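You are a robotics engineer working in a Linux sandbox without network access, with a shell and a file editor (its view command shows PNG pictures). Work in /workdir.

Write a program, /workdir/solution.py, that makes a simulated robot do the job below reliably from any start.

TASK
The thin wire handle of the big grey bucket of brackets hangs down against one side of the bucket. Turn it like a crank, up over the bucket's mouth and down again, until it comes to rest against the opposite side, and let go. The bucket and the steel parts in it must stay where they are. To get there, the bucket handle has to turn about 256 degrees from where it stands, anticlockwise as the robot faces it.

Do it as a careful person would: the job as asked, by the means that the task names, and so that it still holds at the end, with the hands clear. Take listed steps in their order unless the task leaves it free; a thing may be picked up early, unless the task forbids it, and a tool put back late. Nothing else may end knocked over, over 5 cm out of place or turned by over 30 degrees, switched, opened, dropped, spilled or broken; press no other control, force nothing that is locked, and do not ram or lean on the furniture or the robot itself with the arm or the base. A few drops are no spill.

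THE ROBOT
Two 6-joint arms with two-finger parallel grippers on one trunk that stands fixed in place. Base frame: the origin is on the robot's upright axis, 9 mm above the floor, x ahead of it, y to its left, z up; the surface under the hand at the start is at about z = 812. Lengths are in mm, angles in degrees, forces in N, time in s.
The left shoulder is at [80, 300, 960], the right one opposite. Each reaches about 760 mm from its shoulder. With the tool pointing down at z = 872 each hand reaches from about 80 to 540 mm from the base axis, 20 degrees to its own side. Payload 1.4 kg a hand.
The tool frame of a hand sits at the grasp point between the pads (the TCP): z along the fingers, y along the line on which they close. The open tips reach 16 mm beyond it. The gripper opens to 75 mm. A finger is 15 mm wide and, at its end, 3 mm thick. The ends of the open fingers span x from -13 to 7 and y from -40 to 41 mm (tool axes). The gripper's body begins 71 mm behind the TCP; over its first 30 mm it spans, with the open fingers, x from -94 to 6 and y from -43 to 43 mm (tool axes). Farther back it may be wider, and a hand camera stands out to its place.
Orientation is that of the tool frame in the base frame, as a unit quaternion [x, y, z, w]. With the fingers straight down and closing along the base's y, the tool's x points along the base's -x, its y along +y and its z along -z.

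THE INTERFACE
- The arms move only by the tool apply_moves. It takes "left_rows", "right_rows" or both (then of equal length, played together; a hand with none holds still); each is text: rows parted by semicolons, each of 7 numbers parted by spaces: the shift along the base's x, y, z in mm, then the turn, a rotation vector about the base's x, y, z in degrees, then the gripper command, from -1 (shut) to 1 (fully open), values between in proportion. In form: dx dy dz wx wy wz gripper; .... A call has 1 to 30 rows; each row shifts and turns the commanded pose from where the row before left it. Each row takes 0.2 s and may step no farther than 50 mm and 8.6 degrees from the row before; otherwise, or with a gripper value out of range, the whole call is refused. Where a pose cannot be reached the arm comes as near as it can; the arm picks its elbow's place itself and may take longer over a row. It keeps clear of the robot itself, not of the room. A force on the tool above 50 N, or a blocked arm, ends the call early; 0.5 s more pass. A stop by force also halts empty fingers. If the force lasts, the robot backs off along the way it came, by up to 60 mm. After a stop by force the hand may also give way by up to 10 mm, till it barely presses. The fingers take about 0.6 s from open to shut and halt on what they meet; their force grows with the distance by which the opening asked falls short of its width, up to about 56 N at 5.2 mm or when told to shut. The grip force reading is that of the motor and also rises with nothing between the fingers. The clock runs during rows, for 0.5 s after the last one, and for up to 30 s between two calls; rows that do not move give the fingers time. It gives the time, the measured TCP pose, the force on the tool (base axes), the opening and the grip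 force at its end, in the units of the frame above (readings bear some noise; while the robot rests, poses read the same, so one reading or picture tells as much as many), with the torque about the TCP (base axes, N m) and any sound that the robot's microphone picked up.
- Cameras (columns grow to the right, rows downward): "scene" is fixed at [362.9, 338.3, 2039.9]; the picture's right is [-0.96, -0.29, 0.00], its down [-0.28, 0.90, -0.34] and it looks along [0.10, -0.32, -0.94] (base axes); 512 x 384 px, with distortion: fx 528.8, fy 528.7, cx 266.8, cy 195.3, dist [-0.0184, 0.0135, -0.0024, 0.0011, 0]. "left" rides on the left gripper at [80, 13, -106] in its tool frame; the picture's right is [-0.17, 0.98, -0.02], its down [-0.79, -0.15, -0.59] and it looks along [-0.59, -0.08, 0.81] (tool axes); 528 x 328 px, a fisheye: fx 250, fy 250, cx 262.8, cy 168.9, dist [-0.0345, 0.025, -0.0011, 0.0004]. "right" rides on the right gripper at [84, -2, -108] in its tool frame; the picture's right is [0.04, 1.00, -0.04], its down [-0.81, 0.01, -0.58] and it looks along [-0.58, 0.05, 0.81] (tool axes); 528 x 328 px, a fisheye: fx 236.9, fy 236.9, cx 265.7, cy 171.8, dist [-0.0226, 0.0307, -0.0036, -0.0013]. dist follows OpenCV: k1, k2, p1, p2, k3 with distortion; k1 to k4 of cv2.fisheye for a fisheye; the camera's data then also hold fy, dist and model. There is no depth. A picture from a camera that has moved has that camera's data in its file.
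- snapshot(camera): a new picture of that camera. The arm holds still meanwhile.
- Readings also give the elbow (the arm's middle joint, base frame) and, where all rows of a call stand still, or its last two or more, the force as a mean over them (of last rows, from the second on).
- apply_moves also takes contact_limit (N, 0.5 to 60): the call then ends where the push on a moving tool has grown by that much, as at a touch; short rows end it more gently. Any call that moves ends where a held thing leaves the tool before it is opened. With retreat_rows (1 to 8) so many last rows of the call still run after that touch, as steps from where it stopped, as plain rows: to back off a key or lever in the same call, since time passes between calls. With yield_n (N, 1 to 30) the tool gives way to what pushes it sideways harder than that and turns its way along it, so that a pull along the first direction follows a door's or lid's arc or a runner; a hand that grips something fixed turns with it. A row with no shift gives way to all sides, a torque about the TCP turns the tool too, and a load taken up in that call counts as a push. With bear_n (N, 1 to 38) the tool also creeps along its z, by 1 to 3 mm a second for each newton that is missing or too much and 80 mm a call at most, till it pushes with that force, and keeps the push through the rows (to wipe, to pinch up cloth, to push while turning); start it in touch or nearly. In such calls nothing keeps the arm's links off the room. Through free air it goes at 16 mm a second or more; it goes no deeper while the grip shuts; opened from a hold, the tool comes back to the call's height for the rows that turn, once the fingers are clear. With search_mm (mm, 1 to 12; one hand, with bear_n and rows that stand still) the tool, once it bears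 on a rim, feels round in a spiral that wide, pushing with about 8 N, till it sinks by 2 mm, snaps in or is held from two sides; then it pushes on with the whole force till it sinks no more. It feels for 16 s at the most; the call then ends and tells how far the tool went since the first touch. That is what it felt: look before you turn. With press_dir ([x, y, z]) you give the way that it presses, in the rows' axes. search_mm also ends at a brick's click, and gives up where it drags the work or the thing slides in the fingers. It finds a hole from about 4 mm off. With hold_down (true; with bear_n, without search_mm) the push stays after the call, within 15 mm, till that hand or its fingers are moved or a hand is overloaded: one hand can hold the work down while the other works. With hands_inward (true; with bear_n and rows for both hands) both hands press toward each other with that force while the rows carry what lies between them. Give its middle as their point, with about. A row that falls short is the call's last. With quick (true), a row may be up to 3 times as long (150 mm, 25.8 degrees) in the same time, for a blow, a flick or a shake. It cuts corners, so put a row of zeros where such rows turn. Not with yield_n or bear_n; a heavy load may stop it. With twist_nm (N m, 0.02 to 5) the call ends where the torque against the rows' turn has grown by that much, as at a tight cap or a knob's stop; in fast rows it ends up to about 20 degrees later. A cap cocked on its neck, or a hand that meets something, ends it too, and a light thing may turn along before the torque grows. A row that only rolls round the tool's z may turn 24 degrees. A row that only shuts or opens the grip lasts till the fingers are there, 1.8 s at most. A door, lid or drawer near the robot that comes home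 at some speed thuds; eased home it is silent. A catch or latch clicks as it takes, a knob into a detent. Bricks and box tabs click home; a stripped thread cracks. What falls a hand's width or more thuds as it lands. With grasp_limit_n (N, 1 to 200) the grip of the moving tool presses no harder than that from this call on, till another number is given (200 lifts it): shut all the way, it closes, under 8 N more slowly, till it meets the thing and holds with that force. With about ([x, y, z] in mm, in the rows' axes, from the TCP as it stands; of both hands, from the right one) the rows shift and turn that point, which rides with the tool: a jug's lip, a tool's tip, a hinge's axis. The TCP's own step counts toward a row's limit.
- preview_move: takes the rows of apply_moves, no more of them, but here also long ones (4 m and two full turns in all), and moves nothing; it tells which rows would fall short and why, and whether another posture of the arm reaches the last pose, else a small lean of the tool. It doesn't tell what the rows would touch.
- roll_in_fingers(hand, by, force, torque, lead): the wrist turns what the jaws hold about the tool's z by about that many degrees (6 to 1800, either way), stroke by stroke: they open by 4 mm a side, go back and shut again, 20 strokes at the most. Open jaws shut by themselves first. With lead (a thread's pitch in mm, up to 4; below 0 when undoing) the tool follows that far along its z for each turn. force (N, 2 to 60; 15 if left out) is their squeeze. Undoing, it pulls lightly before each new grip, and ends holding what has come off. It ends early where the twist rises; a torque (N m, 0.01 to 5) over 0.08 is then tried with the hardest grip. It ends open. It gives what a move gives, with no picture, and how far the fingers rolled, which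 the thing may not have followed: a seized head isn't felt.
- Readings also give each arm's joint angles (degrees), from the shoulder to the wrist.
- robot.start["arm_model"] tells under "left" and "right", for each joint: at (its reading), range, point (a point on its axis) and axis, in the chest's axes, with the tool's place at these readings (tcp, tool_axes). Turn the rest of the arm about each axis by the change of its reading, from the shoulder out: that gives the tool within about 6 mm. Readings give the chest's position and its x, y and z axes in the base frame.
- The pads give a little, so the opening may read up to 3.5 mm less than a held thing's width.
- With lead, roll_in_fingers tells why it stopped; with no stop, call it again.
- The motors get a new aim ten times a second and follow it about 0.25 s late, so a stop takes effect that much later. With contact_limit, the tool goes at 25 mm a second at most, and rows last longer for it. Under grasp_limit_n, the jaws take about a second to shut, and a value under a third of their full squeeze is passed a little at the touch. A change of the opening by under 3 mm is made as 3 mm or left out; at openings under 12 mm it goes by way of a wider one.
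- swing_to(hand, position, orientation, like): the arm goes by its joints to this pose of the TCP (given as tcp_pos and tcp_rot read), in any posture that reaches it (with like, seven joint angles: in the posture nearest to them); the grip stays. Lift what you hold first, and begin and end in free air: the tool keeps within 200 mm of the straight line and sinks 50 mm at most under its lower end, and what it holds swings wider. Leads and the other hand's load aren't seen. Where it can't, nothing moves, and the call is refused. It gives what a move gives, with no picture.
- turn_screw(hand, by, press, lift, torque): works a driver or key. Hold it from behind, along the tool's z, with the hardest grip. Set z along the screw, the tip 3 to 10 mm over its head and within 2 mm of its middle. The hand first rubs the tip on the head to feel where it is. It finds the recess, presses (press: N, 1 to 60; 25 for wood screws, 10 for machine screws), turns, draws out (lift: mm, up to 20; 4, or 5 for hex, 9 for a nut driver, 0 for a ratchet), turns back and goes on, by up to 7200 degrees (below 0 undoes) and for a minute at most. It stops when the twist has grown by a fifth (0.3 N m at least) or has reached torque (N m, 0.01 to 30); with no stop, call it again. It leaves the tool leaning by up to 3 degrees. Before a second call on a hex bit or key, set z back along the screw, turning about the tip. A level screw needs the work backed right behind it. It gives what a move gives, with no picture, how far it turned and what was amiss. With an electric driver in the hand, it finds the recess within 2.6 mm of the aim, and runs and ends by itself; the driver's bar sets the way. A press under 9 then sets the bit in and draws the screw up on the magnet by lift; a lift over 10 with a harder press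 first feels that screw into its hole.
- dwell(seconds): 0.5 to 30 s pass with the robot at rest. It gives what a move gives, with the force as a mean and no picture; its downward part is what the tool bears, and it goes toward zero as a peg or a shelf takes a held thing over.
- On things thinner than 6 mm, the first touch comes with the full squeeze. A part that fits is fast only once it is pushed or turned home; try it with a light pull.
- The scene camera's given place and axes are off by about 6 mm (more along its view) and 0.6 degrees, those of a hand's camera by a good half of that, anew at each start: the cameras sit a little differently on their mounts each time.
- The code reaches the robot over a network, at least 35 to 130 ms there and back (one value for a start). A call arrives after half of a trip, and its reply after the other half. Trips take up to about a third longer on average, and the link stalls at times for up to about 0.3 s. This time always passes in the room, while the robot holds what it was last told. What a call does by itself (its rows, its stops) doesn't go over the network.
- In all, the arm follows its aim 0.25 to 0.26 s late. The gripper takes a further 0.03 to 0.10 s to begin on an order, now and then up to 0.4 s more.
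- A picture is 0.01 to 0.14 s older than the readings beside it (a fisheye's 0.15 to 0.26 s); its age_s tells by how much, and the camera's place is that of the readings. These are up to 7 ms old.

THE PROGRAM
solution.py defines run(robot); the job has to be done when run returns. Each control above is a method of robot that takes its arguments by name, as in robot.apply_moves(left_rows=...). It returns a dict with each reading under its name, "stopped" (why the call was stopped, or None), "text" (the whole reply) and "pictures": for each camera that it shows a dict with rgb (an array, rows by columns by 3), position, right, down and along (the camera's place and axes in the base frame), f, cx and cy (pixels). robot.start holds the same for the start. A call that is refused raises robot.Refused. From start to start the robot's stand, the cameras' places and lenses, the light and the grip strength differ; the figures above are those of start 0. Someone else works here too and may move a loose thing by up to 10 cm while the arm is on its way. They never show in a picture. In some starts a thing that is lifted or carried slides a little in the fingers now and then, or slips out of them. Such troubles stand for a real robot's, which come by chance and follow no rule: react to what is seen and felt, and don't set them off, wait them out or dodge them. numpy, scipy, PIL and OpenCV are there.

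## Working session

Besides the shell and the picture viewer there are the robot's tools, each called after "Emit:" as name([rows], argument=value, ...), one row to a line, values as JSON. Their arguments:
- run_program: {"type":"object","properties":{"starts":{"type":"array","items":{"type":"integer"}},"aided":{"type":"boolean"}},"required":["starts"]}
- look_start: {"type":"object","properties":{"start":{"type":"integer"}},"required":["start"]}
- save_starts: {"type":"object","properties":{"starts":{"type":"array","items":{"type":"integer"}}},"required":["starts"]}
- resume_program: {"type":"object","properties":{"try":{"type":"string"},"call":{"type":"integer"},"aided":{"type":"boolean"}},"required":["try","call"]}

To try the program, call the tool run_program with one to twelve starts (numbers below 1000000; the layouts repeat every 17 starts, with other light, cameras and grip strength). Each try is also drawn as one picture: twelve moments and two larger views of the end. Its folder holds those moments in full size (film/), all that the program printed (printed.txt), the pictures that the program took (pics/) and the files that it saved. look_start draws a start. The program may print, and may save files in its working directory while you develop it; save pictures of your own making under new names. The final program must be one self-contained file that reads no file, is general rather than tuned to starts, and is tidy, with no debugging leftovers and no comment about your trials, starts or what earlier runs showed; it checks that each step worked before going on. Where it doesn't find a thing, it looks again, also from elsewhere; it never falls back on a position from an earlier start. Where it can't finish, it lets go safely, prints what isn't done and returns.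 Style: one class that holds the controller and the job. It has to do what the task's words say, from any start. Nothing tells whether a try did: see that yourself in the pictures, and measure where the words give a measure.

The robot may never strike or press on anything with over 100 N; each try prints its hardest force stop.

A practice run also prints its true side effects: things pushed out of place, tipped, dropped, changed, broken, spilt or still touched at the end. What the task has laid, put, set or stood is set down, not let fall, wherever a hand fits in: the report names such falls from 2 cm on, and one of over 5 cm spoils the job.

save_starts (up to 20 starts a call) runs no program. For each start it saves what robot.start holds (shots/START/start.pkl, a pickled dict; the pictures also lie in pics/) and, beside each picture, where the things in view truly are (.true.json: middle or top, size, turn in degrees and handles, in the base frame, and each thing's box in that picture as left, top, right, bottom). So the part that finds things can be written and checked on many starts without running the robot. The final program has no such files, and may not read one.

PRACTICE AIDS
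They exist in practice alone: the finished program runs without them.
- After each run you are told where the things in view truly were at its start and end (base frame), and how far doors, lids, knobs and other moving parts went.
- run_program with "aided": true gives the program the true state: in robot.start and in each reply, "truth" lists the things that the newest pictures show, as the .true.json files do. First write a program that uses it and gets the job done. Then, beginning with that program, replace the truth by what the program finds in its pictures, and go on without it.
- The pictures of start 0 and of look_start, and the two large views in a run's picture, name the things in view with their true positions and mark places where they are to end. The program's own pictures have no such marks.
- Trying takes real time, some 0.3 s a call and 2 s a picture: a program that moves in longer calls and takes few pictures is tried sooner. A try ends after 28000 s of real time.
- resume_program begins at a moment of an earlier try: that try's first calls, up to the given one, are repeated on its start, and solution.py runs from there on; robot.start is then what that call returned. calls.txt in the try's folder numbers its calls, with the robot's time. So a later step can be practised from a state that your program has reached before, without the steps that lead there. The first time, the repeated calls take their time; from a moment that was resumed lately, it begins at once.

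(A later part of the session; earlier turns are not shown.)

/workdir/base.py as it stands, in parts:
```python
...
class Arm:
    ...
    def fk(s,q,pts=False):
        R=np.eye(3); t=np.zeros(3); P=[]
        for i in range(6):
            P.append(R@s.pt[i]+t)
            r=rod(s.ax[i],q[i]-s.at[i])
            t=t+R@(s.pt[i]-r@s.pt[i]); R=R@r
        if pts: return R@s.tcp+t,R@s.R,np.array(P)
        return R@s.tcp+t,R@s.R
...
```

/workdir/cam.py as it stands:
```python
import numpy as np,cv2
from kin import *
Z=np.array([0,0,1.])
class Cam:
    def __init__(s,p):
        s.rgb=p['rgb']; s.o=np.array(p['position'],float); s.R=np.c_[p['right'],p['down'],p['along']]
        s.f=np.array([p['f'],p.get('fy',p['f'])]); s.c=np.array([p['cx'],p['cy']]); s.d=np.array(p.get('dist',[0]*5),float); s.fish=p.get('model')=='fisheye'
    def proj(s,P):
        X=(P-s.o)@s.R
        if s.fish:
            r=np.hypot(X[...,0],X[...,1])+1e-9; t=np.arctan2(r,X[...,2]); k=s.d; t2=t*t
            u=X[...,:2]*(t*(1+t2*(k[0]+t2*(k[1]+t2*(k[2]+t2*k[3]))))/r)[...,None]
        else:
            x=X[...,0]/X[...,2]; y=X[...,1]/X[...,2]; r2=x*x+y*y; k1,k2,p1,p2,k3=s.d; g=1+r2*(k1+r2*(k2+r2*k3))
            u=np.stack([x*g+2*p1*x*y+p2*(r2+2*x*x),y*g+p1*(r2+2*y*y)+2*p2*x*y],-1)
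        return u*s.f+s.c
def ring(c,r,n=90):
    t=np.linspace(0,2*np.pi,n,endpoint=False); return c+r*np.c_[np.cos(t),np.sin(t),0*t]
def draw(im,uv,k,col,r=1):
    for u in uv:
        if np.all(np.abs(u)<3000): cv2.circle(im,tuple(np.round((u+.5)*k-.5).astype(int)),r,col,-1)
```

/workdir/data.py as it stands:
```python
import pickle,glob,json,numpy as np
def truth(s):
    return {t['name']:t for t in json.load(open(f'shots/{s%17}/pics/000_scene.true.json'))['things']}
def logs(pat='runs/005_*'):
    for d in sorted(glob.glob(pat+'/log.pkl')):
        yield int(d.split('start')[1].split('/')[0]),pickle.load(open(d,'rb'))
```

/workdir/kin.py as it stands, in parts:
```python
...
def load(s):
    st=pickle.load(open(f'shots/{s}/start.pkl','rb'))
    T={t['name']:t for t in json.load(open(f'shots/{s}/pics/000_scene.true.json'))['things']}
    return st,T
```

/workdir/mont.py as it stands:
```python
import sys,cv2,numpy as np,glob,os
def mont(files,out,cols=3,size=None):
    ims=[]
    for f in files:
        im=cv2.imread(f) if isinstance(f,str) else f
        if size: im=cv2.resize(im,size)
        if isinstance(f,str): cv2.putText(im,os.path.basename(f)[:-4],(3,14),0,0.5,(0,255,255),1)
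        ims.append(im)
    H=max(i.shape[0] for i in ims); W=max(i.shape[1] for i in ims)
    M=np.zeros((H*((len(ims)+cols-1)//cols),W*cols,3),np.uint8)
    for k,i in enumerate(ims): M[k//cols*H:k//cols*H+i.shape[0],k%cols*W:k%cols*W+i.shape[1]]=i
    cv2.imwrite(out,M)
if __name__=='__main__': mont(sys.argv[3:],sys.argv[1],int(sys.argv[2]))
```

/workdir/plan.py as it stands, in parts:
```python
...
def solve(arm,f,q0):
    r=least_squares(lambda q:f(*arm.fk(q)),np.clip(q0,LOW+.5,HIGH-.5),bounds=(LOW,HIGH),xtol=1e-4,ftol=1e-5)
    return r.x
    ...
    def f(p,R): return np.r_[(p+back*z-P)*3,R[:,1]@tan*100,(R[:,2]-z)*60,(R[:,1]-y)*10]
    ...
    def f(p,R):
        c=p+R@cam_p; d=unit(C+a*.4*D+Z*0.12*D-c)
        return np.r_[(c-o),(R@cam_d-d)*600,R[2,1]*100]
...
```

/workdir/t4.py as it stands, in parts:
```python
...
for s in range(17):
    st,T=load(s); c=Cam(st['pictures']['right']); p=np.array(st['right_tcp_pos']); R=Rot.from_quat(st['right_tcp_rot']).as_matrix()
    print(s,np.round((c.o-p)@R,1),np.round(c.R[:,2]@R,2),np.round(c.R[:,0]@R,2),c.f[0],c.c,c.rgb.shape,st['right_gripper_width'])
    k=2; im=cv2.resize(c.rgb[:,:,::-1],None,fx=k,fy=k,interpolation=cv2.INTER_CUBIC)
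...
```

View /workdir/m.png

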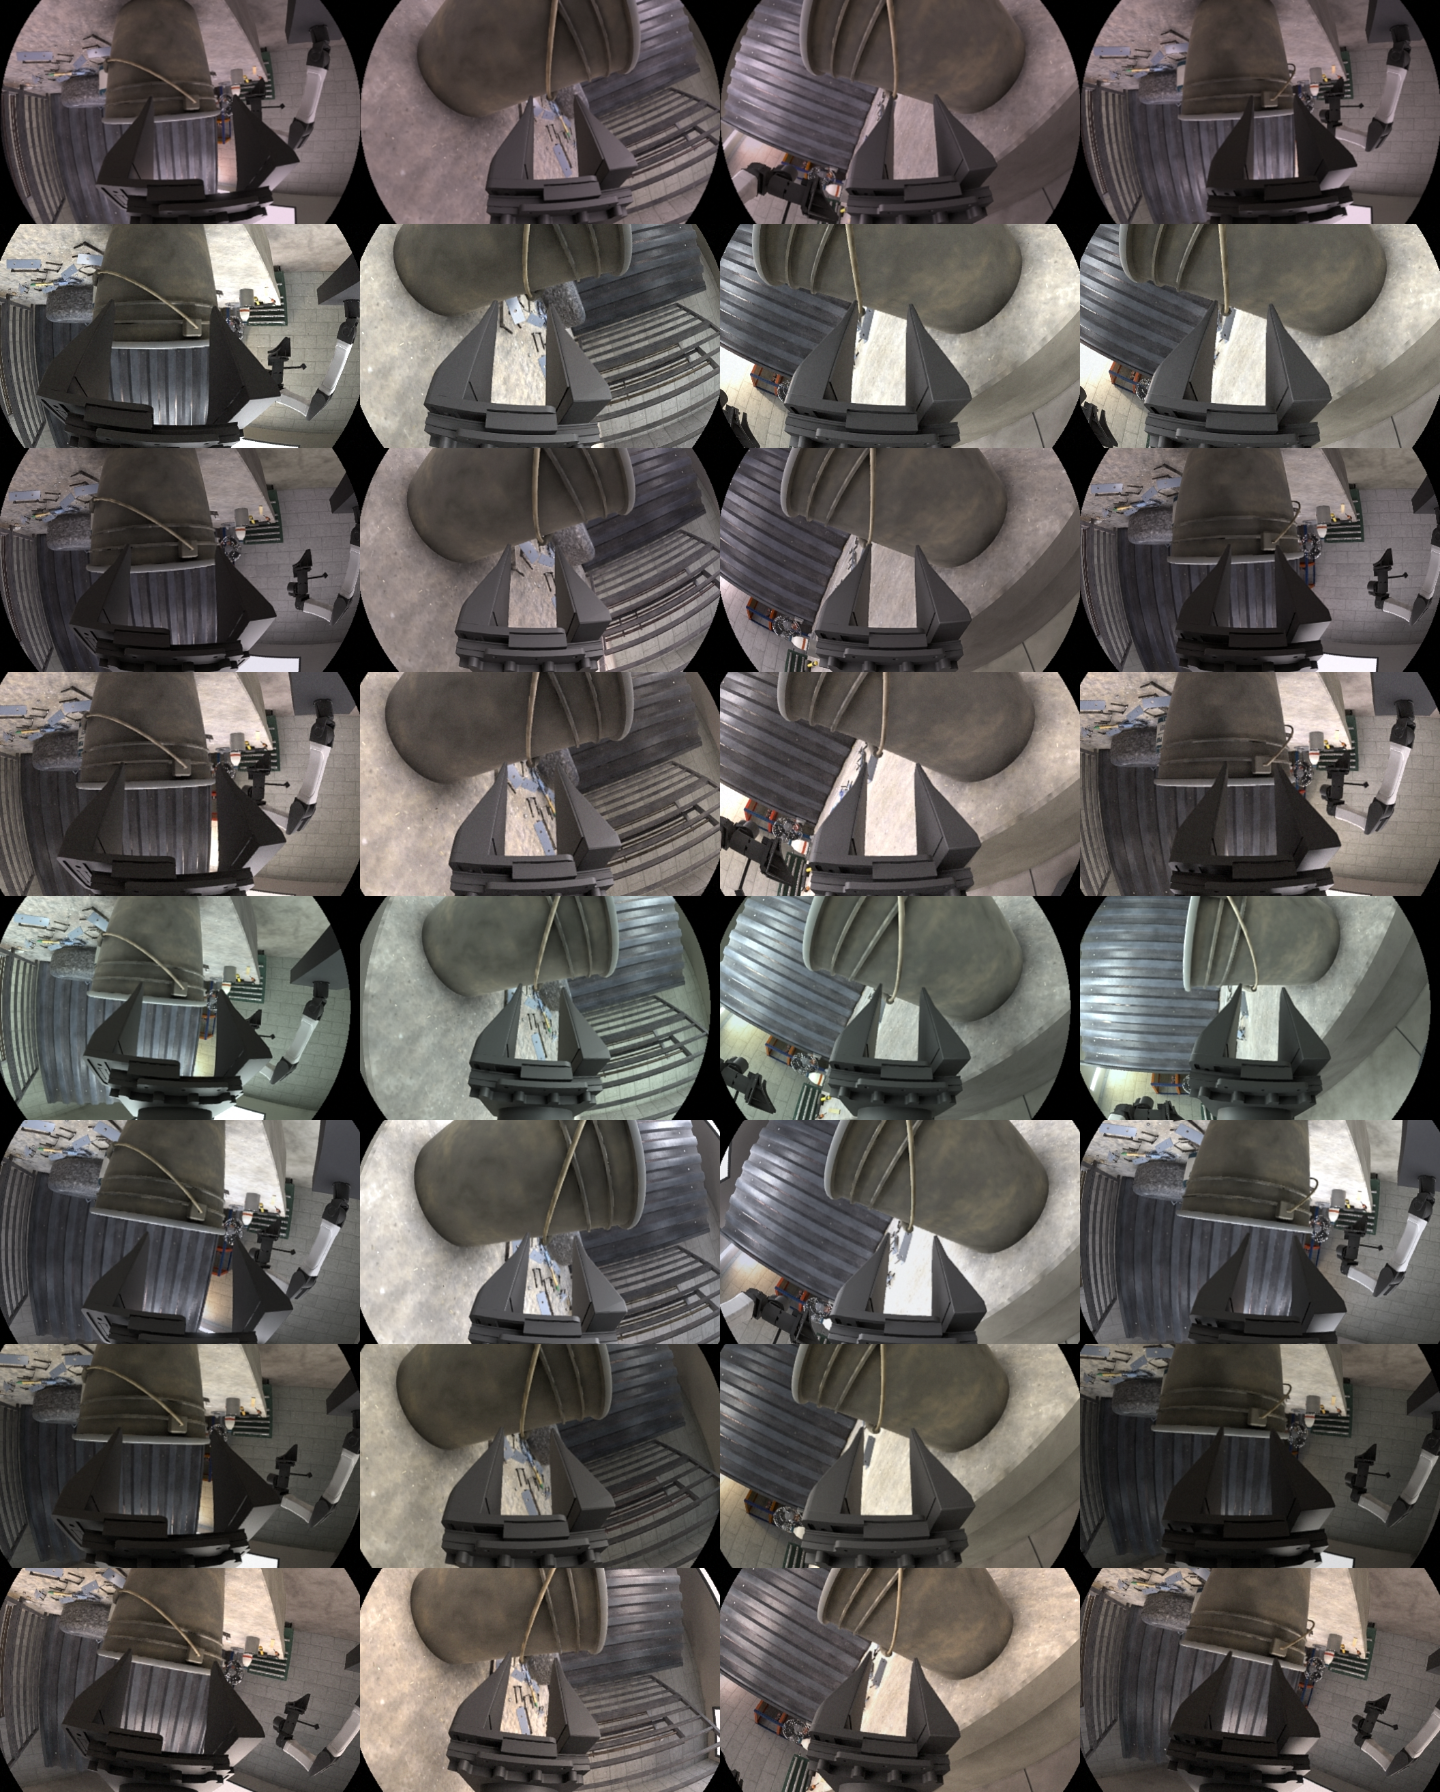

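Emit:
save_starts(starts=[17,18,19,20,21,22,23,24,25,26,27,28,29,30,31,32,33,36,53,70])

```text
shots/17: start.pkl, pics/000_scene.true.json, pics/000_right.true.json, pics/000_left.true.json
shots/18: start.pkl, pics/000_scene.true.json, pics/000_right.true.json, pics/000_left.true.json
shots/19: start.pkl, pics/000_scene.true.json, pics/000_right.true.json, pics/000_left.true.json
shots/20: start.pkl, pics/000_scene.true.json, pics/000_right.true.json, pics/000_left.true.json
shots/21: start.pkl, pics/000_scene.true.json, pics/000_right.true.json, pics/000_left.true.json
shots/22: start.pkl, pics/000_scene.true.json, pics/000_right.true.json, pics/000_left.true.json
shots/23: start.pkl, pics/000_scene.true.json, pics/000_right.true.json, pics/000_left.true.json
shots/24: start.pkl, pics/000_scene.true.json, pics/000_right.true.json, pics/000_left.true.json
shots/25: start.pkl, pics/000_scene.true.json, pics/000_right.true.json, pics/000_left.true.json
shots/26: start.pkl, pics/000_scene.true.json, pics/000_right.true.json, pics/000_left.true.json
shots/27: start.pkl, pics/000_scene.true.json, pics/000_right.true.json, pics/000_left.true.json
shots/28: start.pkl, pics/000_scene.true.json, pics/000_right.true.json, pics/000_left.true.json
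shots/29: start.pkl, pics/000_scene.true.json, pics/000_right.true.json, pics/000_left.true.json
shots/30: start.pkl, pics/000_scene.true.json, pics/000_right.true.json, pics/000_left.true.json
shots/31: start.pkl, pics/000_scene.true.json, pics/000_right.true.json, pics/000_left.true.json
shots/32: start.pkl, pics/000_scene.true.json, pics/000_right.true.json, pics/000_left.true.json
shots/33: start.pkl, pics/000_scene.true.json, pics/000_right.true.json, pics/000_left.true.json
shots/36: start.pkl, pics/000_scene.true.json, pics/000_right.true.json, pics/000_left.true.json
shots/53: start.pkl, pics/000_scene.true.json, pics/000_right.true.json, pics/000_left.true.json
shots/70: start.pkl, pics/000_scene.true.json, pics/000_right.true.json, pics/000_left.true.json
```

```bash
cd /workdir; python3 -c "
from data import *
np.set_printoptions(precision=1,suppress=True)
for s,L in logs():
    if s in (104,110):
      for e in L[-4:]:
        r=e[3]; print(s,e[0],r['t'],'err',np.array(r['right_tcp_pos'])-e[4][0],r['right_joint angles'],r['right_wrist_force'],[l for l in r['text'].split('\n') if not l.startswith(('left','right_','chest','t:','right joints'))],[k for k in r if not k.startswith(('left','right_','chest'))])
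    else:
      for e in L[1:]:
        x=[l for l in e[3]['text'].split('\n') if not l.startswith(('left_','right_','chest','t:','right joints','left joints'))]
        if x: print(s,e[0],x)
print(e[2]['text'], e[2].keys())
"; tail -8 runs/005_start104/calls.txt | cut -c1-250
```

```text
104 186 35.2 err [-7.8 18.9  3.5] [62.2, 46.2, 0.0, 104.7, -55.1, 148.0, -86.4] [-2.8, 4.6, -0.5] [] ['stopped', 'text', 't', "right joints allow a turn about the tool's z of", 'truth', 'pictures']
104 218 37.5 err [-9.8 13.6  5.8] [58.4, 59.6, 0.0, 110.2, -80.0, 140.7, -113.1] [-5.5, 4.5, -0.3] [] ['stopped', 'text', 't', "right joints allow a turn about the tool's z of", 'truth', 'pictures']
104 back 40.8 err [19.5  1.4 -8.1] [61.2, 59.2, 0.0, 118.4, -86.5, 143.6, -112.6] [1.7, 1.7, -4.4] ["right hand out of reach, approached as far as the arm can: row 6 (row 6: the arm would meet the robot's body; short by 9.0 mm and 0.0 degrees)"] ['stopped', 'text', 't', 'right hand out of reach, approached as far as the arm can', "right joints allow a turn about the tool's z of", 'truth', 'pictures']
104 end 43.4 err [-29.6 225.3 -91.8] [61.4, 59.4, 0.0, 117.7, -87.5, 143.6, -115.0] [0.4, -0.7, 1.6] ["right hand out of reach, approached as far as the arm can: row 1 (row 1: the arm would meet the robot's body; short by 27.0 mm and 8.0 degrees)"] ['stopped', 'text', 't', 'right hand out of reach, approached as far as the arm can', "right joints allow a turn about the tool's z of", 'truth', 'pictures']
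110 186 35.2 err [ 1.6 -3.1  4.1] [62.8, 40.4, 0.0, 111.9, -54.7, 155.4, -85.5] [-0.6, -3.6, 3.3] [] ['stopped', 'text', 't', "right joints allow a turn about the tool's z of", 'truth', 'pictures']
110 218 37.6 err [-0.8  1.3  5.4] [59.3, 55.8, 0.0, 117.6, -82.9, 146.8, -116.0] [2.9, 1.8, -2.3] [] ['stopped', 'text', 't', "right joints allow a turn about the tool's z of", 'truth', 'pictures']
110 back 40.2 err [46.6  2.4 -5.3] [61.1, 55.7, 0.0, 121.0, -83.7, 147.6, -115.9] [0.9, 0.7, -2.3] ["right hand out of reach, approached as far as the arm can: row 3 (row 3: the arm would meet the robot's body; short by 5.0 mm and 0.0 degrees)"] ['stopped', 'text', 't', 'right hand out of reach, approached as far as the arm can', "right joints allow a turn about the tool's z of", 'truth', 'pictures']
110 end 43.2 err [-43.5 192.1 -67.6] [69.1, 26.4, 0.0, 127.0, -21.1, 154.0, -62.7] [1.9, -0.5, -4.9] ['the right forearm leant on something, up to 5 N'] ['stopped', 'text', 't', "right joints allow a turn about the tool's z of", 'the right forearm leant on something, up to 5 N', 'truth', 'pictures']
taken dict_keys(['stopped', 'text', 'taken', 'truth', 'pictures'])
31 37.6 s snapshot
32 39.0 s apply_moves
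33 40.8 s apply_moves
34 40.9 s snapshot
35 41.8 s apply_moves
36 42.6 s apply_moves
37 43.4 s apply_moves
38 43.5 s snapshot
```

View /workdir/runs/005_start104/film.png

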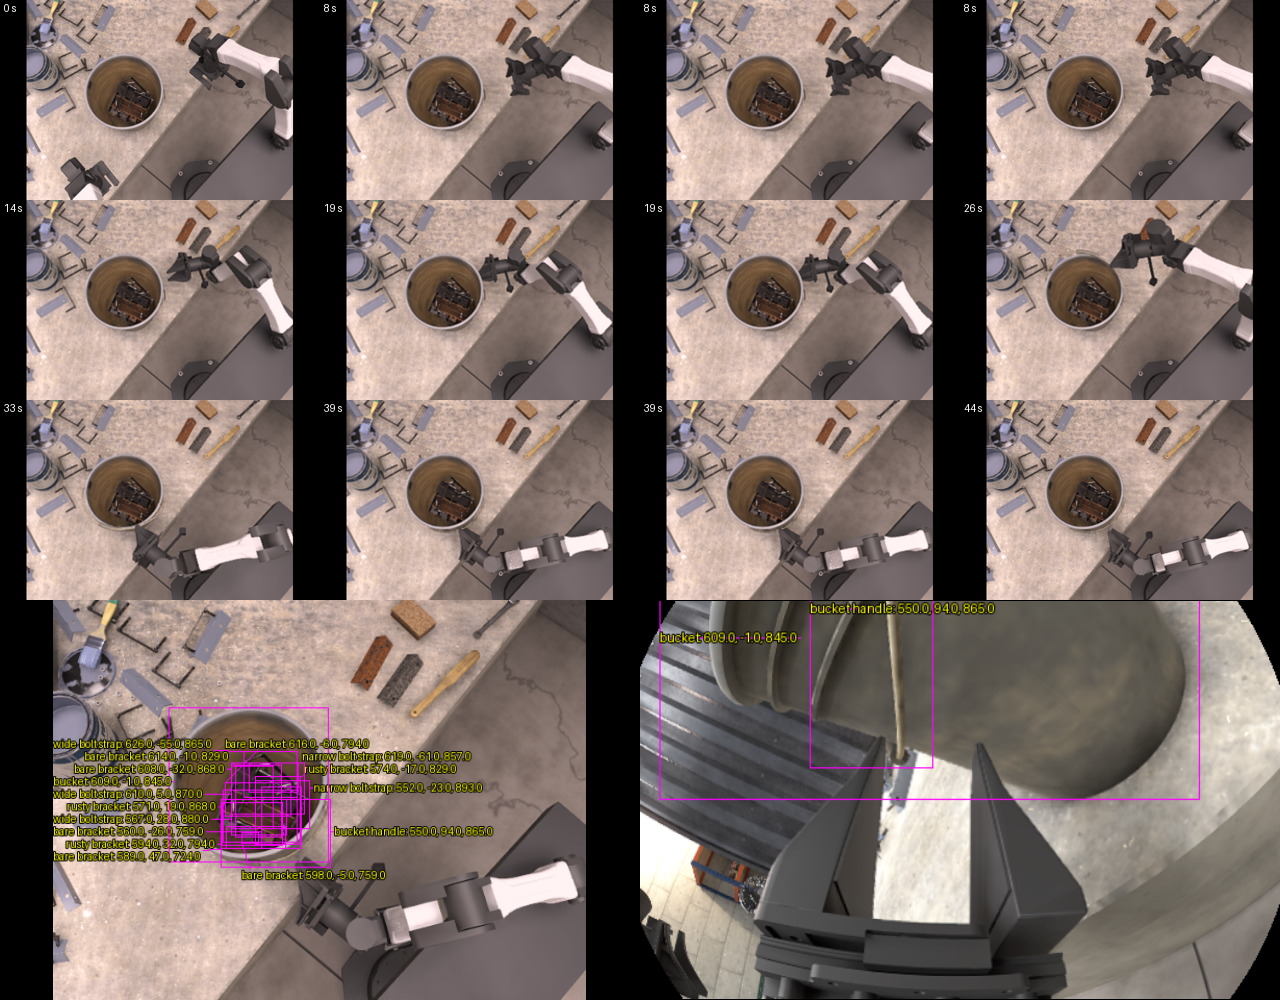

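```bash
cd /workdir; cat > t6.py <<'E'
from cam import *
np.set_printoptions(precision=0,suppress=True,linewidth=170)
obs=[(2,(240,127)),(0,(425,104)),(1,(432,157)),(6,(425,190)),(10,(426,177)),(4,(383,247))]
cams=[(Cam(load(s)[0]['pictures']['scene']),np.array(u)) for s,u in obs]
r=least_squares(lambda P:np.concatenate([c.proj(P)-u for c,u in cams]),[100,-380,890],loss='soft_l1'); print(r.x,r.fun)
st,T=load(2); arm=Arm(st,'right')
for q in ([61.2,59.2,118.4,-86.5,143.6,-112.6],[61.1,55.7,121,-83.7,147.6,-115.9],[59.3,55.8,117.6,-82.9,146.8,-116],[69.1,26.4,127,-21.1,154,-62.7],[62.3,51.6,118.4,-79.8,152.2,-116.7],[-16.5,45.1,135.1,-87.4,22.6,112.2],[-12,17,157,-82,31,116],[-13,54,124,-84,23,114]):
    p,R,P=arm.fk(np.array(q),True); print(P[2],P[3],P[4],P[5],p)
E
python3 t6.py
```

```text
[ 184. -371.  895.] [ 10.   1.  -2.   7.  -1.  -2.  33.  -8.   0.   1.  17. -38.]
[ 179.  -84. 1095.] [213. -22. 853.] [249.  43. 891.] [283.  47. 851.] [418.  25. 867.]
[ 175.  -91. 1109.] [211. -27. 868.] [247.  40. 903.] [282.  40. 863.] [415.   9. 880.]
[ 181.  -95. 1109.] [226. -19. 872.] [264.  44. 911.] [299.  46. 871.] [432.  12. 890.]
[ 109. -171. 1197.] [ 167.  -19. 1004.] [196.  57. 984.] [220.  32. 944.] [347. -14. 914.]
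[ 165.  -99. 1124.] [213.  -9. 893.] [247.  57. 932.] [282.  57. 893.] [413.  18. 912.]
[ 258. -359. 1146.] [ 315. -375.  901.] [ 388. -397.  937.] [ 408. -369.  897.] [ 460. -242.  913.]
[ 155. -320. 1213.] [ 238. -338.  975.] [ 312. -353. 1012.] [ 335. -327.  972.] [ 396. -205.  990.]
[ 287. -352. 1115.] [ 354. -368.  873.] [ 429. -385.  907.] [ 447. -356.  866.] [ 492. -227.  883.]
```

```bash
cd /workdir; cat > t6.py <<'E'
from cam import *
from mont import mont
from data import *
ims=[]
for s in (0,1,2,8):
    c=Cam(load(s)[0]['pictures']['scene']); im=c.rgb[:,:,::-1].copy()
    for x,col in((150,(0,0,255)),(170,(0,255,0)),(190,(255,0,0))):
        draw(im,c.proj(np.array([[x,y,895] for y in range(-380,381,20)])),1,col,1)
    ims.append(im[100:,212:])
for s,L in list(logs())[:4]:
    ims.append(L[1][2]['pictures']['right']['rgb'][44:,114:414,::-1])
mont(ims,'m.png',4)
E
python3 t6.py
```

```text
(no output)
```

View /workdir/m.png

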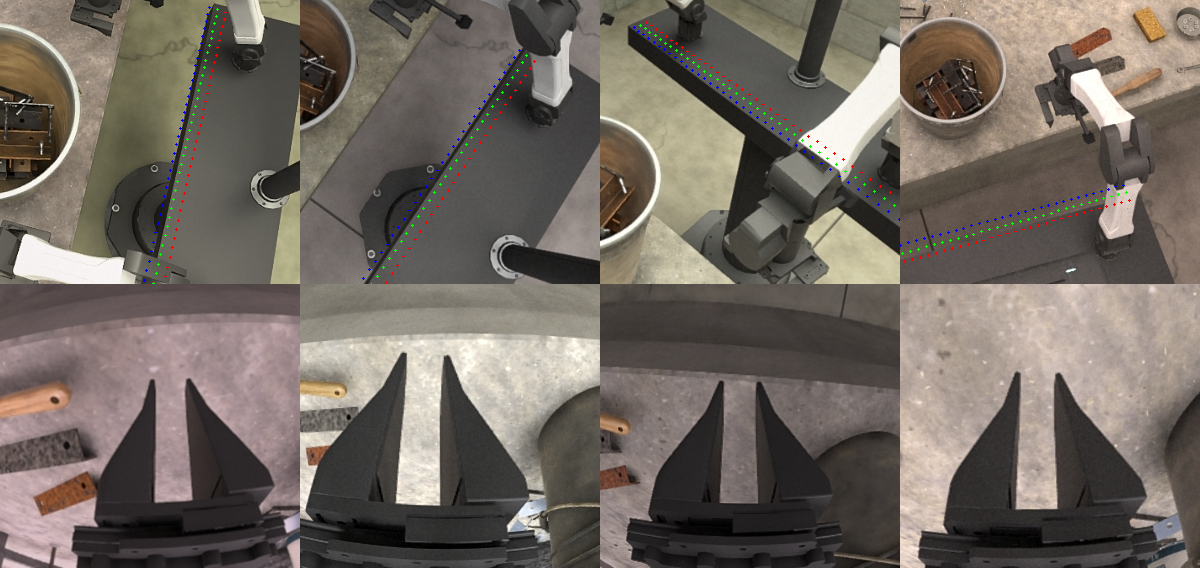

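```bash
cd /workdir; cat > vis.py <<'E'
import cv2
import numpy as np
from collections import namedtuple
from scipy.ndimage import map_coordinates
from scipy.spatial.transform import Rotation

UP = np.array([0.0, 0.0, 1.0])
S = dict(rim_z=0.081, rim_r=0.484, rim_t=0.016, foot_z=-0.826, foot_r=0.37, top_r=0.478, foot2=0.37,
         rib1_z=-0.03, rib1_r=0.47, rib2_z=-0.14, rib2_r=0.457, rib_t=0.007, span=0.53, reach=0.572, wire_t=0.0085)
WALL, RIM, RIB, WIRE = range(4)
Outline = namedtuple("Outline", "points tangents signed visible part")

def unit(v):
    return v / np.linalg.norm(v, axis=-1, keepdims=True)

def turn(v):
    return cv2.Rodrigues(np.radians(np.asarray(v, float)))[0]

def level(deg):
    a = np.radians(deg)
    return np.stack([np.cos(a), np.sin(a), np.zeros_like(a)], -1)

class Picture:
    BINS = 16
    def __init__(self, data):
        self.rgb = np.asarray(data["rgb"])
        self.eye = np.array(data["position"], float)
        self.axes = np.column_stack([data["right"], data["down"], data["along"]])
        self.focal = np.array([data["f"], data.get("fy", data["f"])])
        self.centre = np.array([data["cx"], data["cy"]])
        self.dist = np.array(data.get("dist", np.zeros(5)), float)
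        self.fisheye = data.get("model") == "fisheye"
        self.size = np.array(self.rgb.shape[1::-1])
        self.grey = cv2.GaussianBlur(np.log(self.rgb.mean(2).astype(np.float32) + 15), (0, 0), 0.8)
        self.gx = cv2.Sobel(self.grey, cv2.CV_32F, 1, 0) / 8
        self.gy = cv2.Sobel(self.grey, cv2.CV_32F, 0, 1) / 8
        self.free = np.zeros(self.grey.shape, np.uint8)
        self.free[3:-3, 3:-3] = 1
        if self.fisheye:
            v, u = np.indices(self.grey.shape)
            self.free[np.hypot(u - self.centre[0], v - self.centre[1]) > 250] = 0

    def project(self, points):
        x, y, z = np.moveaxis(points, -1, 0)
        if self.fisheye:
            r = np.hypot(x, y) + 1e-9
            a = np.arctan2(r, z)
            gain = a * np.polyval([*self.dist[3::-1], 1], a * a) / r
            u, v = x * gain, y * gain
        else:
            k1, k2, p1, p2, k3 = self.dist
            x, y = x / z, y / z
            r2 = x * x + y * y
            gain = np.polyval([k3, k2, k1, 1], r2)
            u = x * gain + 2 * p1 * x * y + p2 * (r2 + 2 * x * x)
            v = y * gain + 2 * p2 * x * y + p1 * (r2 + 2 * y * y)
        return np.stack([u, v], -1) * self.focal + self.centre

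    def cell(self, pixels):
        u, v = np.moveaxis(np.clip(pixels + 0.5, 0, self.size - 1).astype(np.int32), -1, 0)
        return v, u

    def hide(self, corners, margin=5):
        hull = cv2.convexHull(self.project(corners).astype(np.int32))
        cv2.fillConvexPoly(self.free, hull, 0)
        cv2.polylines(self.free, [hull], True, 0, 2 * margin)

    def edge_distances(self):
        edges = cv2.Canny((self.gx * 4000).astype(np.int16), (self.gy * 4000).astype(np.int16), 60, 130, L2gradient=True)
        _, labels, stats, _ = cv2.connectedComponentsWithStats(edges)
        edges = (edges > 0) & (stats[labels, cv2.CC_STAT_AREA] >= 12) & (self.free > 0)
        direction = np.arctan2(self.gy, self.gx)
        maps = []
        for k in range(self.BINS):
            alike = np.cos(direction - 2 * np.pi * k / self.BINS) > 0.92
            maps.append(cv2.distanceTransform((~(edges & alike)).astype(np.uint8), cv2.DIST_L2, 3))
        maps = np.minimum(maps, 100)
        return np.concatenate([maps, np.minimum(maps, np.roll(maps, self.BINS // 2, 0))])

    def linearise(self, model, state, root):
        outline = model(state)
        pixels = self.project(outline.points)
        keep = outline.visible & (self.free[self.cell(pixels)] > 0)
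        along = unit(self.project(outline.points + outline.tangents)[keep] - pixels[keep])
        normals = np.column_stack([-along[:, 1], along[:, 0]])
        slopes = np.stack([(self.project(model(state + 0.01 * column).points[keep]) - pixels[keep]) / 0.01
                           for column in root.T], -1)
        return pixels[keep], normals, slopes, outline.signed[keep], outline.part[keep]

    def search(self, model, mean, root):
        rng = np.random.default_rng(0)
        maps = self.edge_distances()
        crowd = rng.normal(size=(4000, len(mean))) * rng.uniform(0.2, 1.3, (4000, 1))
        best = np.zeros(len(mean))
        for reach in (16, 9, 5, 3):
            pixels, normals, slopes, signed, _ = self.linearise(model, mean + root @ best, root)
            if len(pixels) < 20:
                break
            bins = np.round(np.arctan2(normals[:, 1], normals[:, 0]) * self.BINS / (2 * np.pi)).astype(int)
            bins = bins % self.BINS + self.BINS * ~signed

            def cost(trials):
                v, u = self.cell(pixels + np.tensordot(trials - best, slopes, (1, 2)))
                miss = np.where(self.free[v, u], np.minimum(maps[bins, v, u] / reach, 1), 0.7)
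                return miss.mean(1) + 0.004 * (trials ** 2).sum(1)

            costs = cost(crowd)
            for _ in range(14):
                order = np.argsort(costs)[:250]
                crowd, costs = crowd[order], costs[order]
                leader = crowd[rng.integers(50, size=250)]
                a, b = crowd[rng.integers(250, size=(2, 250))]
                trials = crowd + rng.uniform(0, 0.7, (250, 1)) * (leader - crowd) + rng.uniform(0.1, 0.8, (250, 1)) * (a - b)
                new = cost(trials)
                better = new < costs
                crowd[better], costs[better] = trials[better], new[better]
            best = crowd[np.argmin(costs)].copy()
        return best

    def nearest_edges(self, pixels, normals, signed, reach):
        steps = np.arange(-reach - 1, reach + 1.01, 0.25)
        at = pixels[:, None] + steps[:, None] * normals[:, None]
        gx, gy = (map_coordinates(g, [at[..., 1], at[..., 0]], order=3, prefilter=False, mode="nearest") for g in (self.gx, self.gy))
        rise = gx * normals[:, :1] + gy * normals[:, 1:]
        rise = np.where(signed[:, None], rise, np.abs(rise))
        peak = (rise >= np.roll(rise, 1, 1)) & (rise > np.roll(rise, -1, 1)) & (np.abs(steps) <= reach)
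        peak &= (rise > 0.008) & (rise > 0.88 * np.hypot(gx, gy))
        merit = peak * rise * np.exp(-(steps / reach) ** 2)
        strength = merit.max(1)
        return steps[merit.argmax(1)], strength / (strength + 0.015)

    def align(self, model, mean, cov, noise=2.0, coarse=True):
        root = np.linalg.cholesky(cov + 1e-8 * np.eye(len(mean)))
        z = self.search(model, mean, root) if coarse else np.zeros(len(mean))
        for reach in (5, 4, 3, 3):
            pixels, normals, slopes, signed, part = self.linearise(model, mean + root @ z, root)
            offset, trust = self.nearest_edges(pixels, normals, signed, reach)
            rows = np.einsum("ni,nik->nk", normals, slopes)
            step = np.zeros(len(mean))
            for _ in range(4):
                weight = trust / (1 + ((offset - rows @ step) / (reach / 3)) ** 2) / noise ** 2
                information = np.eye(len(mean)) + rows.T @ (rows * weight[:, None])
                step = np.linalg.solve(information, rows.T @ (weight * offset) - z)
            z = z + step
        found = (trust > 0.4) & (np.abs(offset - rows @ step) < 1.6)
        self.dbg = (pixels, normals, offset, found, part, weight)
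        support = [found[part == k].sum() / max((part == k).sum(), 12) for k in range(4)]
        return mean + root @ z, root @ np.linalg.inv(information) @ root.T, np.array(support)

def wall_radius(z):
    return S['foot_r'] + (S['top_r'] - S['foot_r']) * (z - S['foot_z']) / (S['rim_z'] - S['foot_z'])

def wire(yaw, angle, along):
    axis = level(yaw)
    spoke = np.cos(np.radians(angle)) * level(yaw + 90) + np.sin(np.radians(angle)) * UP
    c, s = np.cos(np.radians(along))[..., None], np.sin(np.radians(along))[..., None]
    return S['span'] * c * axis + S['reach'] * s * spoke, unit(S['reach'] * c * spoke - S['span'] * s * axis)

def bucket_outline(state, eye, axes):
    centre, size, yaw, angle = state[:3], state[3], state[4], state[5]
    eye = (eye - centre) / size
    facing = np.degrees(np.arctan2(eye[1], eye[0]))
    half = np.degrees(np.arccos(np.clip(wall_radius(eye[2]) / np.hypot(eye[0], eye[1]), -1, 0.999)))
    pieces = []

    def tube(points, tangents, radius, part):
        for t in (tangents, -tangents):
            pieces.append((points + radius * unit(np.cross(t, points - eye)), t, np.full(len(t), part)))

    def ring(bearings, radius, z):
        return radius * level(bearings) + z * UP, level(bearings + 90)

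    front = facing + half * np.linspace(-0.95, 0.95, 30)
    tube(*ring(facing + np.arange(0, 360, 4.0), S['rim_r'], S['rim_z']), S['rim_t'], RIM)
    tube(*ring(front, S['rib1_r'], S['rib1_z']), S['rib_t'], RIB)
    tube(*ring(front, S['rib2_r'], S['rib2_z']), S['rib_t'], RIB)
    tube(*wire(yaw, angle, np.arange(2, 77, 2.0)), S['wire_t'], WIRE)
    pieces.append((*ring(front, S['foot2'], S['foot_z']), np.full(len(front), WALL)))
    z = np.linspace(-0.78, -0.2, 30)[:, None]
    for bearing in (facing - half, facing + half):
        points = wall_radius(z) * level(bearing) + z * UP
        pieces.append((points, unit(np.gradient(points, axis=0)), np.full(len(z), WALL)))
    points, tangents, part = (np.concatenate(p) for p in zip(*pieces))
    rays = unit(points - eye)
    steps = np.array([0.02, 0.04, 0.07, 0.1, 0.15, 0.2, 0.3, 0.5, 0.8])

    def meets_bucket(steps):
        x, y, z = np.moveaxis(points[:, None] + steps[:, None] * rays[:, None], -1, 0)
        return ((np.hypot(x, y) < wall_radius(z) - 0.002) & (z > S['foot_z']) & (z < S['rim_z'] + 0.012)).any(1)

    signed = meets_bucket(steps) & (part != WALL)
    visible = ~meets_bucket(-steps)
    return Outline(size * (points - eye) @ axes, tangents @ axes, signed, visible, part)

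def find_rim(pic, z=1050.0):
    step = 4.0
    xs, ys = np.arange(100, 1100, step), np.arange(-560, 560, step)
    grid = np.stack([*np.meshgrid(xs, ys), np.full((len(ys), len(xs)), z)], -1)
    at = pic.project((grid - pic.eye) @ pic.axes).astype(np.float32)
    top = cv2.remap(pic.grey, at, None, cv2.INTER_LINEAR, borderMode=cv2.BORDER_REPLICATE)
    gx, gy = cv2.Sobel(top, cv2.CV_32F, 1, 0) / 8, cv2.Sobel(top, cv2.CV_32F, 0, 1) / 8
    gain = pic.free[pic.cell(at)] / (np.hypot(gx, gy) + 0.04)
    found = []
    for radius in np.arange(105, 225, 3.0):
        n = int(radius / step) + 3
        dy, dx = np.mgrid[-n:n + 1, -n:n + 1].astype(np.float32)
        r = np.hypot(dx, dy) + 1e-6
        band = np.exp(-(r - radius / step) ** 2)
        band /= band.sum() * r
        score = sum(cv2.filter2D(g * gain, -1, band * d, borderType=cv2.BORDER_CONSTANT) for g, d in ((gx, dx), (gy, dy)))
        row, col = np.unravel_index(score.argmax(), score.shape)
        found.append((score[row, col], xs[col], ys[row], radius))
    return sorted(found)[::-1]
E
cat > t7.py <<'E'
from vis import *
from data import *
import os,time
np.set_printoptions(precision=2,suppress=True,linewidth=170)
for s in sorted(map(int,os.listdir('shots'))):
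    st=pickle.load(open(f'shots/{s}/start.pkl','rb')); T=truth(s); b=T['bucket']
    p=Picture(st['pictures']['scene']); t=time.time(); F=find_rim(p); sc,x,y,r=F[0]
    other=max([f[0] for f in F if abs(f[3]-r)>20 or np.hypot(f[1]-x,f[2]-y)>20])
    k=b['size'][0]*.468/r; c=p.eye+k*(np.array([x,y,1050])-p.eye)
    print(s,'%.2f %.2f'%(sc,other),r,np.round(c-[*b['centre'][:2],b['foot_top_z'][1]-5]),end=' | ' if s%2 else '\n')
print(time.time()-t)
E
python3 t7.py
```

```text
0 0.83 0.50 171.0 [  8.   5. -20.]
1 0.82 0.50 135.0 [ 10. -11. -24.] | 2 0.79 0.37 120.0 [ -6. -24. -19.]
3 0.82 0.51 162.0 [5. 4. 5.] | 4 0.78 0.39 165.0 [ 8. -5.  1.]
5 0.81 0.42 135.0 [ -1.   4. -18.] | 6 0.83 0.47 132.0 [  6.  -1. -21.]
7 0.81 0.40 168.0 [-3.  8.  5.] | 8 0.81 0.45 132.0 [ 10.   2. -31.]
9 0.79 0.45 135.0 [ 14. -10.  -5.] | 10 0.81 0.38 132.0 [ 14.  -0. -11.]
11 0.84 0.43 159.0 [ 12.  15. -24.] | 12 0.81 0.49 159.0 [ -5. -15. -32.]
13 0.81 0.46 162.0 [  2. -11.   1.] | 14 0.80 0.42 159.0 [  2.   2. -18.]
15 0.83 0.52 132.0 [ 16.  -5. -13.] | 16 0.82 0.44 129.0 [  9. -15. -11.]
17 0.83 0.47 174.0 [ 1. -6. -3.] | 18 0.83 0.45 138.0 [ -2. -20.  -1.]
19 0.82 0.40 126.0 [ 1.  2. -9.] | 20 0.82 0.46 159.0 [ 11. -20. -14.]
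21 0.84 0.52 162.0 [ 1.  3. -3.] | 22 0.83 0.60 135.0 [  1.   6. -18.]
23 0.80 0.42 132.0 [ 13.   4. -21.] | 24 0.82 0.51 165.0 [ 5. -4. -3.]
25 0.81 0.50 129.0 [  1.  -8. -28.] | 26 0.80 0.43 135.0 [ 8. -2. -5.]
27 0.82 0.47 129.0 [  3.  -8. -32.] | 28 0.82 0.47 162.0 [ 17.   0. -12.]
29 0.81 0.48 162.0 [  3.  -6. -15.] | 30 0.78 0.33 162.0 [  9. -11.  -9.]
31 0.81 0.53 159.0 [  7.  -0. -12.] | 32 0.82 0.49 132.0 [ -2.  -7. -12.]
33 0.80 0.42 129.0 [  7.   5. -10.] | 36 0.79 0.43 123.0 [ -2. -30. -31.]
53 0.82 0.43 126.0 [13.  9. -9.] | 70 0.78 0.45 123.0 [ 13.  -8. -30.]
0.24079489707946777
```

```bash
cd /workdir; cat > t8.py <<'E'
from vis import *
from data import *
from cam import draw
from mont import mont
import os,time
np.set_printoptions(precision=1,suppress=True,linewidth=170)
items=[]
for s in sorted(map(int,os.listdir('shots'))):
    st=pickle.load(open(f'shots/{s}/start.pkl','rb')); items.append([(Picture(st['pictures']['right']),st)])
for s,L in logs():
    items.append([(Picture(L[0]['pictures']['right']),L[0]),(Picture(L[1][2]['pictures']['right']),L[1][3])])
F=np.array([[-33,1,-38],[-10,0.3,-5],[-4,0,11],[3,0,16],[3,2.5,16],[4,7,-8],[5,13,-32],[6,21,-58.]])
N=[10,6,2,2,8,8,8]
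def model(x,pic,r,F):
    p=np.array(r['right_tcp_pos']); R=Rotation.from_quat(r['right_tcp_rot']).as_matrix()
    eye=(pic.eye-p)@R+x[:3]; axes=turn(x[3:6])@R.T@pic.axes
    P=np.concatenate([a+(b-a)*((np.arange(n)+.5)/n)[:,None] for a,b,n in zip(F,F[1:],N)])+[0,r['right_gripper_width']/2,0]
    T=np.repeat(unit(np.diff(F,axis=0)),N,0); m=np.array([1,-1,1])
    P=np.r_[P,P*m]; T=np.r_[T,-T*m]; one=np.ones(len(P),bool)
    return Outline((P-eye)@axes,T@axes,one,one,one*0)
sig=np.array([3.5]*3+[.35]*3); X=np.zeros((len(items),6))
for it in range(10):
    H=np.eye(F.size)/4**2; g=np.zeros(F.size); sup=[]
    for i,item in enumerate(items):
        pic,r=item[0]
        X[i],_,su=pic.align(lambda x:model(x,pic,r,F),np.zeros(6),np.diag(sig**2)) if it in(0,4,9) else (X[i],0,[0]); sup.append(su[0])
        n=6+F.size; A=np.zeros((n,n)); b=np.zeros(n); A[:6,:6]=np.diag(1/sig**2); b[:6]=-X[i]/sig**2
        for pic,r in item:
            px,nm,sl,sg,_=pic.linearise(lambda y:model(y[:6],pic,r,y[6:].reshape(-1,3)),np.r_[X[i],F.ravel()],np.eye(n))
            off,tr=pic.nearest_edges(px,nm,sg,8 if it<3 else 3); J=np.einsum('ni,nik->nk',nm,sl); w=tr/(1+(off/(4 if it<3 else 1))**2)
            A+=J.T@(J*w[:,None]); b+=J.T@(w*off)
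        K=np.linalg.solve(A[:6,:6],A[:6,6:]); d=np.linalg.solve(A[:6,:6],b[:6])
        H+=A[6:,6:]-A[6:,:6]@K; g+=b[6:]-A[6:,:6]@d; item[0][0].K=(K,d)
    dF=np.linalg.solve(H,g); F=F+dF.reshape(-1,3)
    for i,item in enumerate(items): K,d=item[0][0].K; X[i]+=d-K@dF
    if it in(0,4,9): print(it,np.min(sup),np.mean(sup),X.mean(0),X.std(0))
print(repr(F))
ims=[]
for item in items[::4]:
    pic=item[0][0]; im=cv2.resize(pic.rgb[:,:,::-1],None,fx=2,fy=2); px,nm,off,fo,pa,w=pic.dbg
    draw(im,px[fo],2,(0,255,0),2); draw(im,px[~fo],2,(0,0,255),2); ims.append(im[200:620,160:920])
mont(ims[:6],'m.png',3,(532,294))
E
time python3 t8.py
```

```text
0 0.056818181818181816 0.13181818181818183 [-0.3  2.  -0.1  0.  -0.  -0.1] [3.3 6.7 2.7 0.3 0.3 0.2]
4 0.10227272727272728 0.18813131313131315 [-0.2 -0.2  0.  -0.  -0.   0. ] [3.4 7.1 1.4 0.1 0.1 0.2]
9 0.125 0.21010101010101012 [-0.1 -1.3  0.   0.  -0.   0. ] [3.6 6.8 1.5 0.1 0.1 0.2]
array([[-20.9,  -1. , -48.2],
       [  6.5,  -1.5,  -8.2],
       [  5.9,  -3.3,   4.3],
       [ 18. ,  -6.5,  -0.9],
       [  7.9,   2. ,  15.3],
       [  7.5,   6.8,   2.9],
       [  8.8,   7.9, -29.1],
       [ 10.5,  22.4, -58.3]])
real	0m15.979s
user	0m27.115s
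sys	0m1.451s
```

View /workdir/m.png

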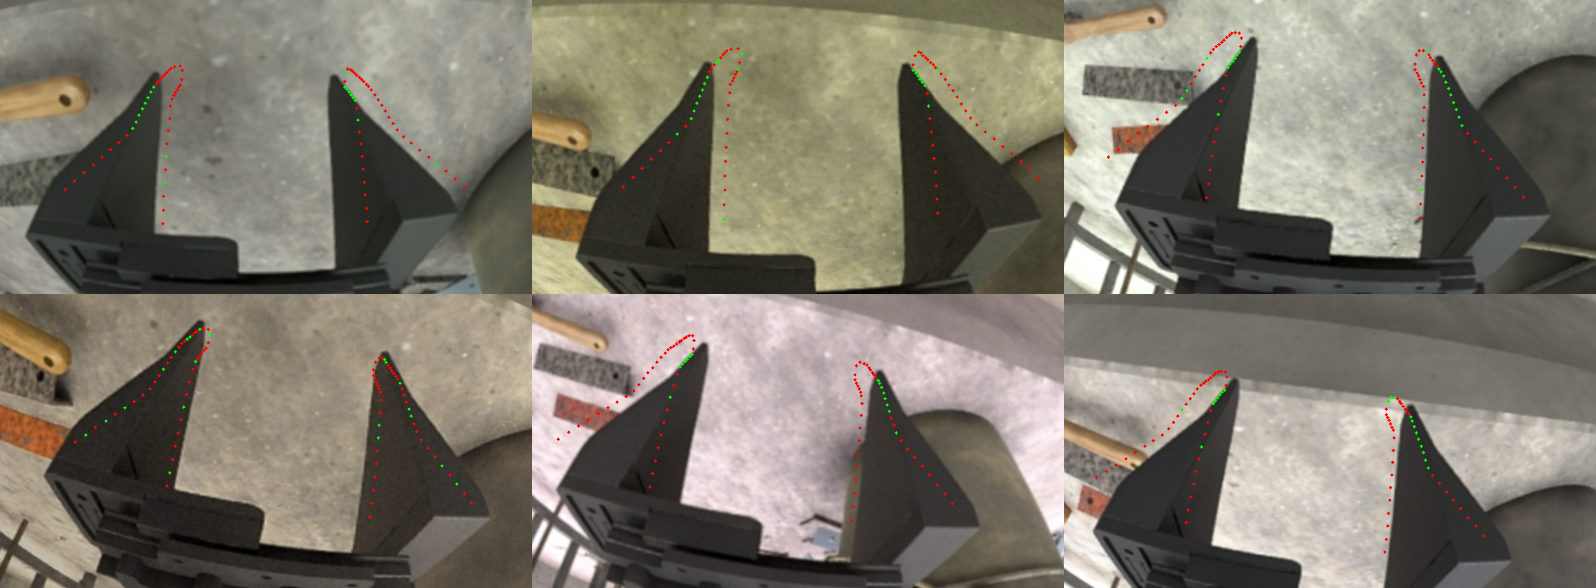

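```bash
cd /workdir; sed -i 's/T=np.r_\[T,-T\*m\]/T=np.r_[-T,T*m]/' t8.py; export OMP_NUM_THREADS=1 OPENBLAS_NUM_THREADS=1; time python3 t8.py
```

```text
0 0.3977272727272727 0.5406565656565656 [ 0.   0.2 -0.5 -0.1 -0.  -0. ] [2.9 1.7 4.3 0.2 0.4 0.1]
4 0.9204545454545454 0.9560606060606059 [-0.   0.2  0.  -0.1 -0.  -0. ] [3.4 1.6 4.4 0.2 0.1 0.1]
9 0.9318181818181818 0.9558080808080809 [-0.   0.3 -0.  -0.1 -0.  -0. ] [3.4 1.6 4.4 0.2 0.1 0.1]
array([[-42.1,   2. , -25.6],
       [-17.1,   0.3,   1.2],
       [ -4.2,   0.2,  15.2],
       [  7.5,   0.4,  15.2],
       [  6.1,   3. ,  13.7],
       [  6.4,   7.4, -12.3],
       [  6.7,  13.3, -26.9],
       [  6.8,  22.5, -49.1]])
real	0m15.606s
user	0m14.236s
sys	0m1.429s
```

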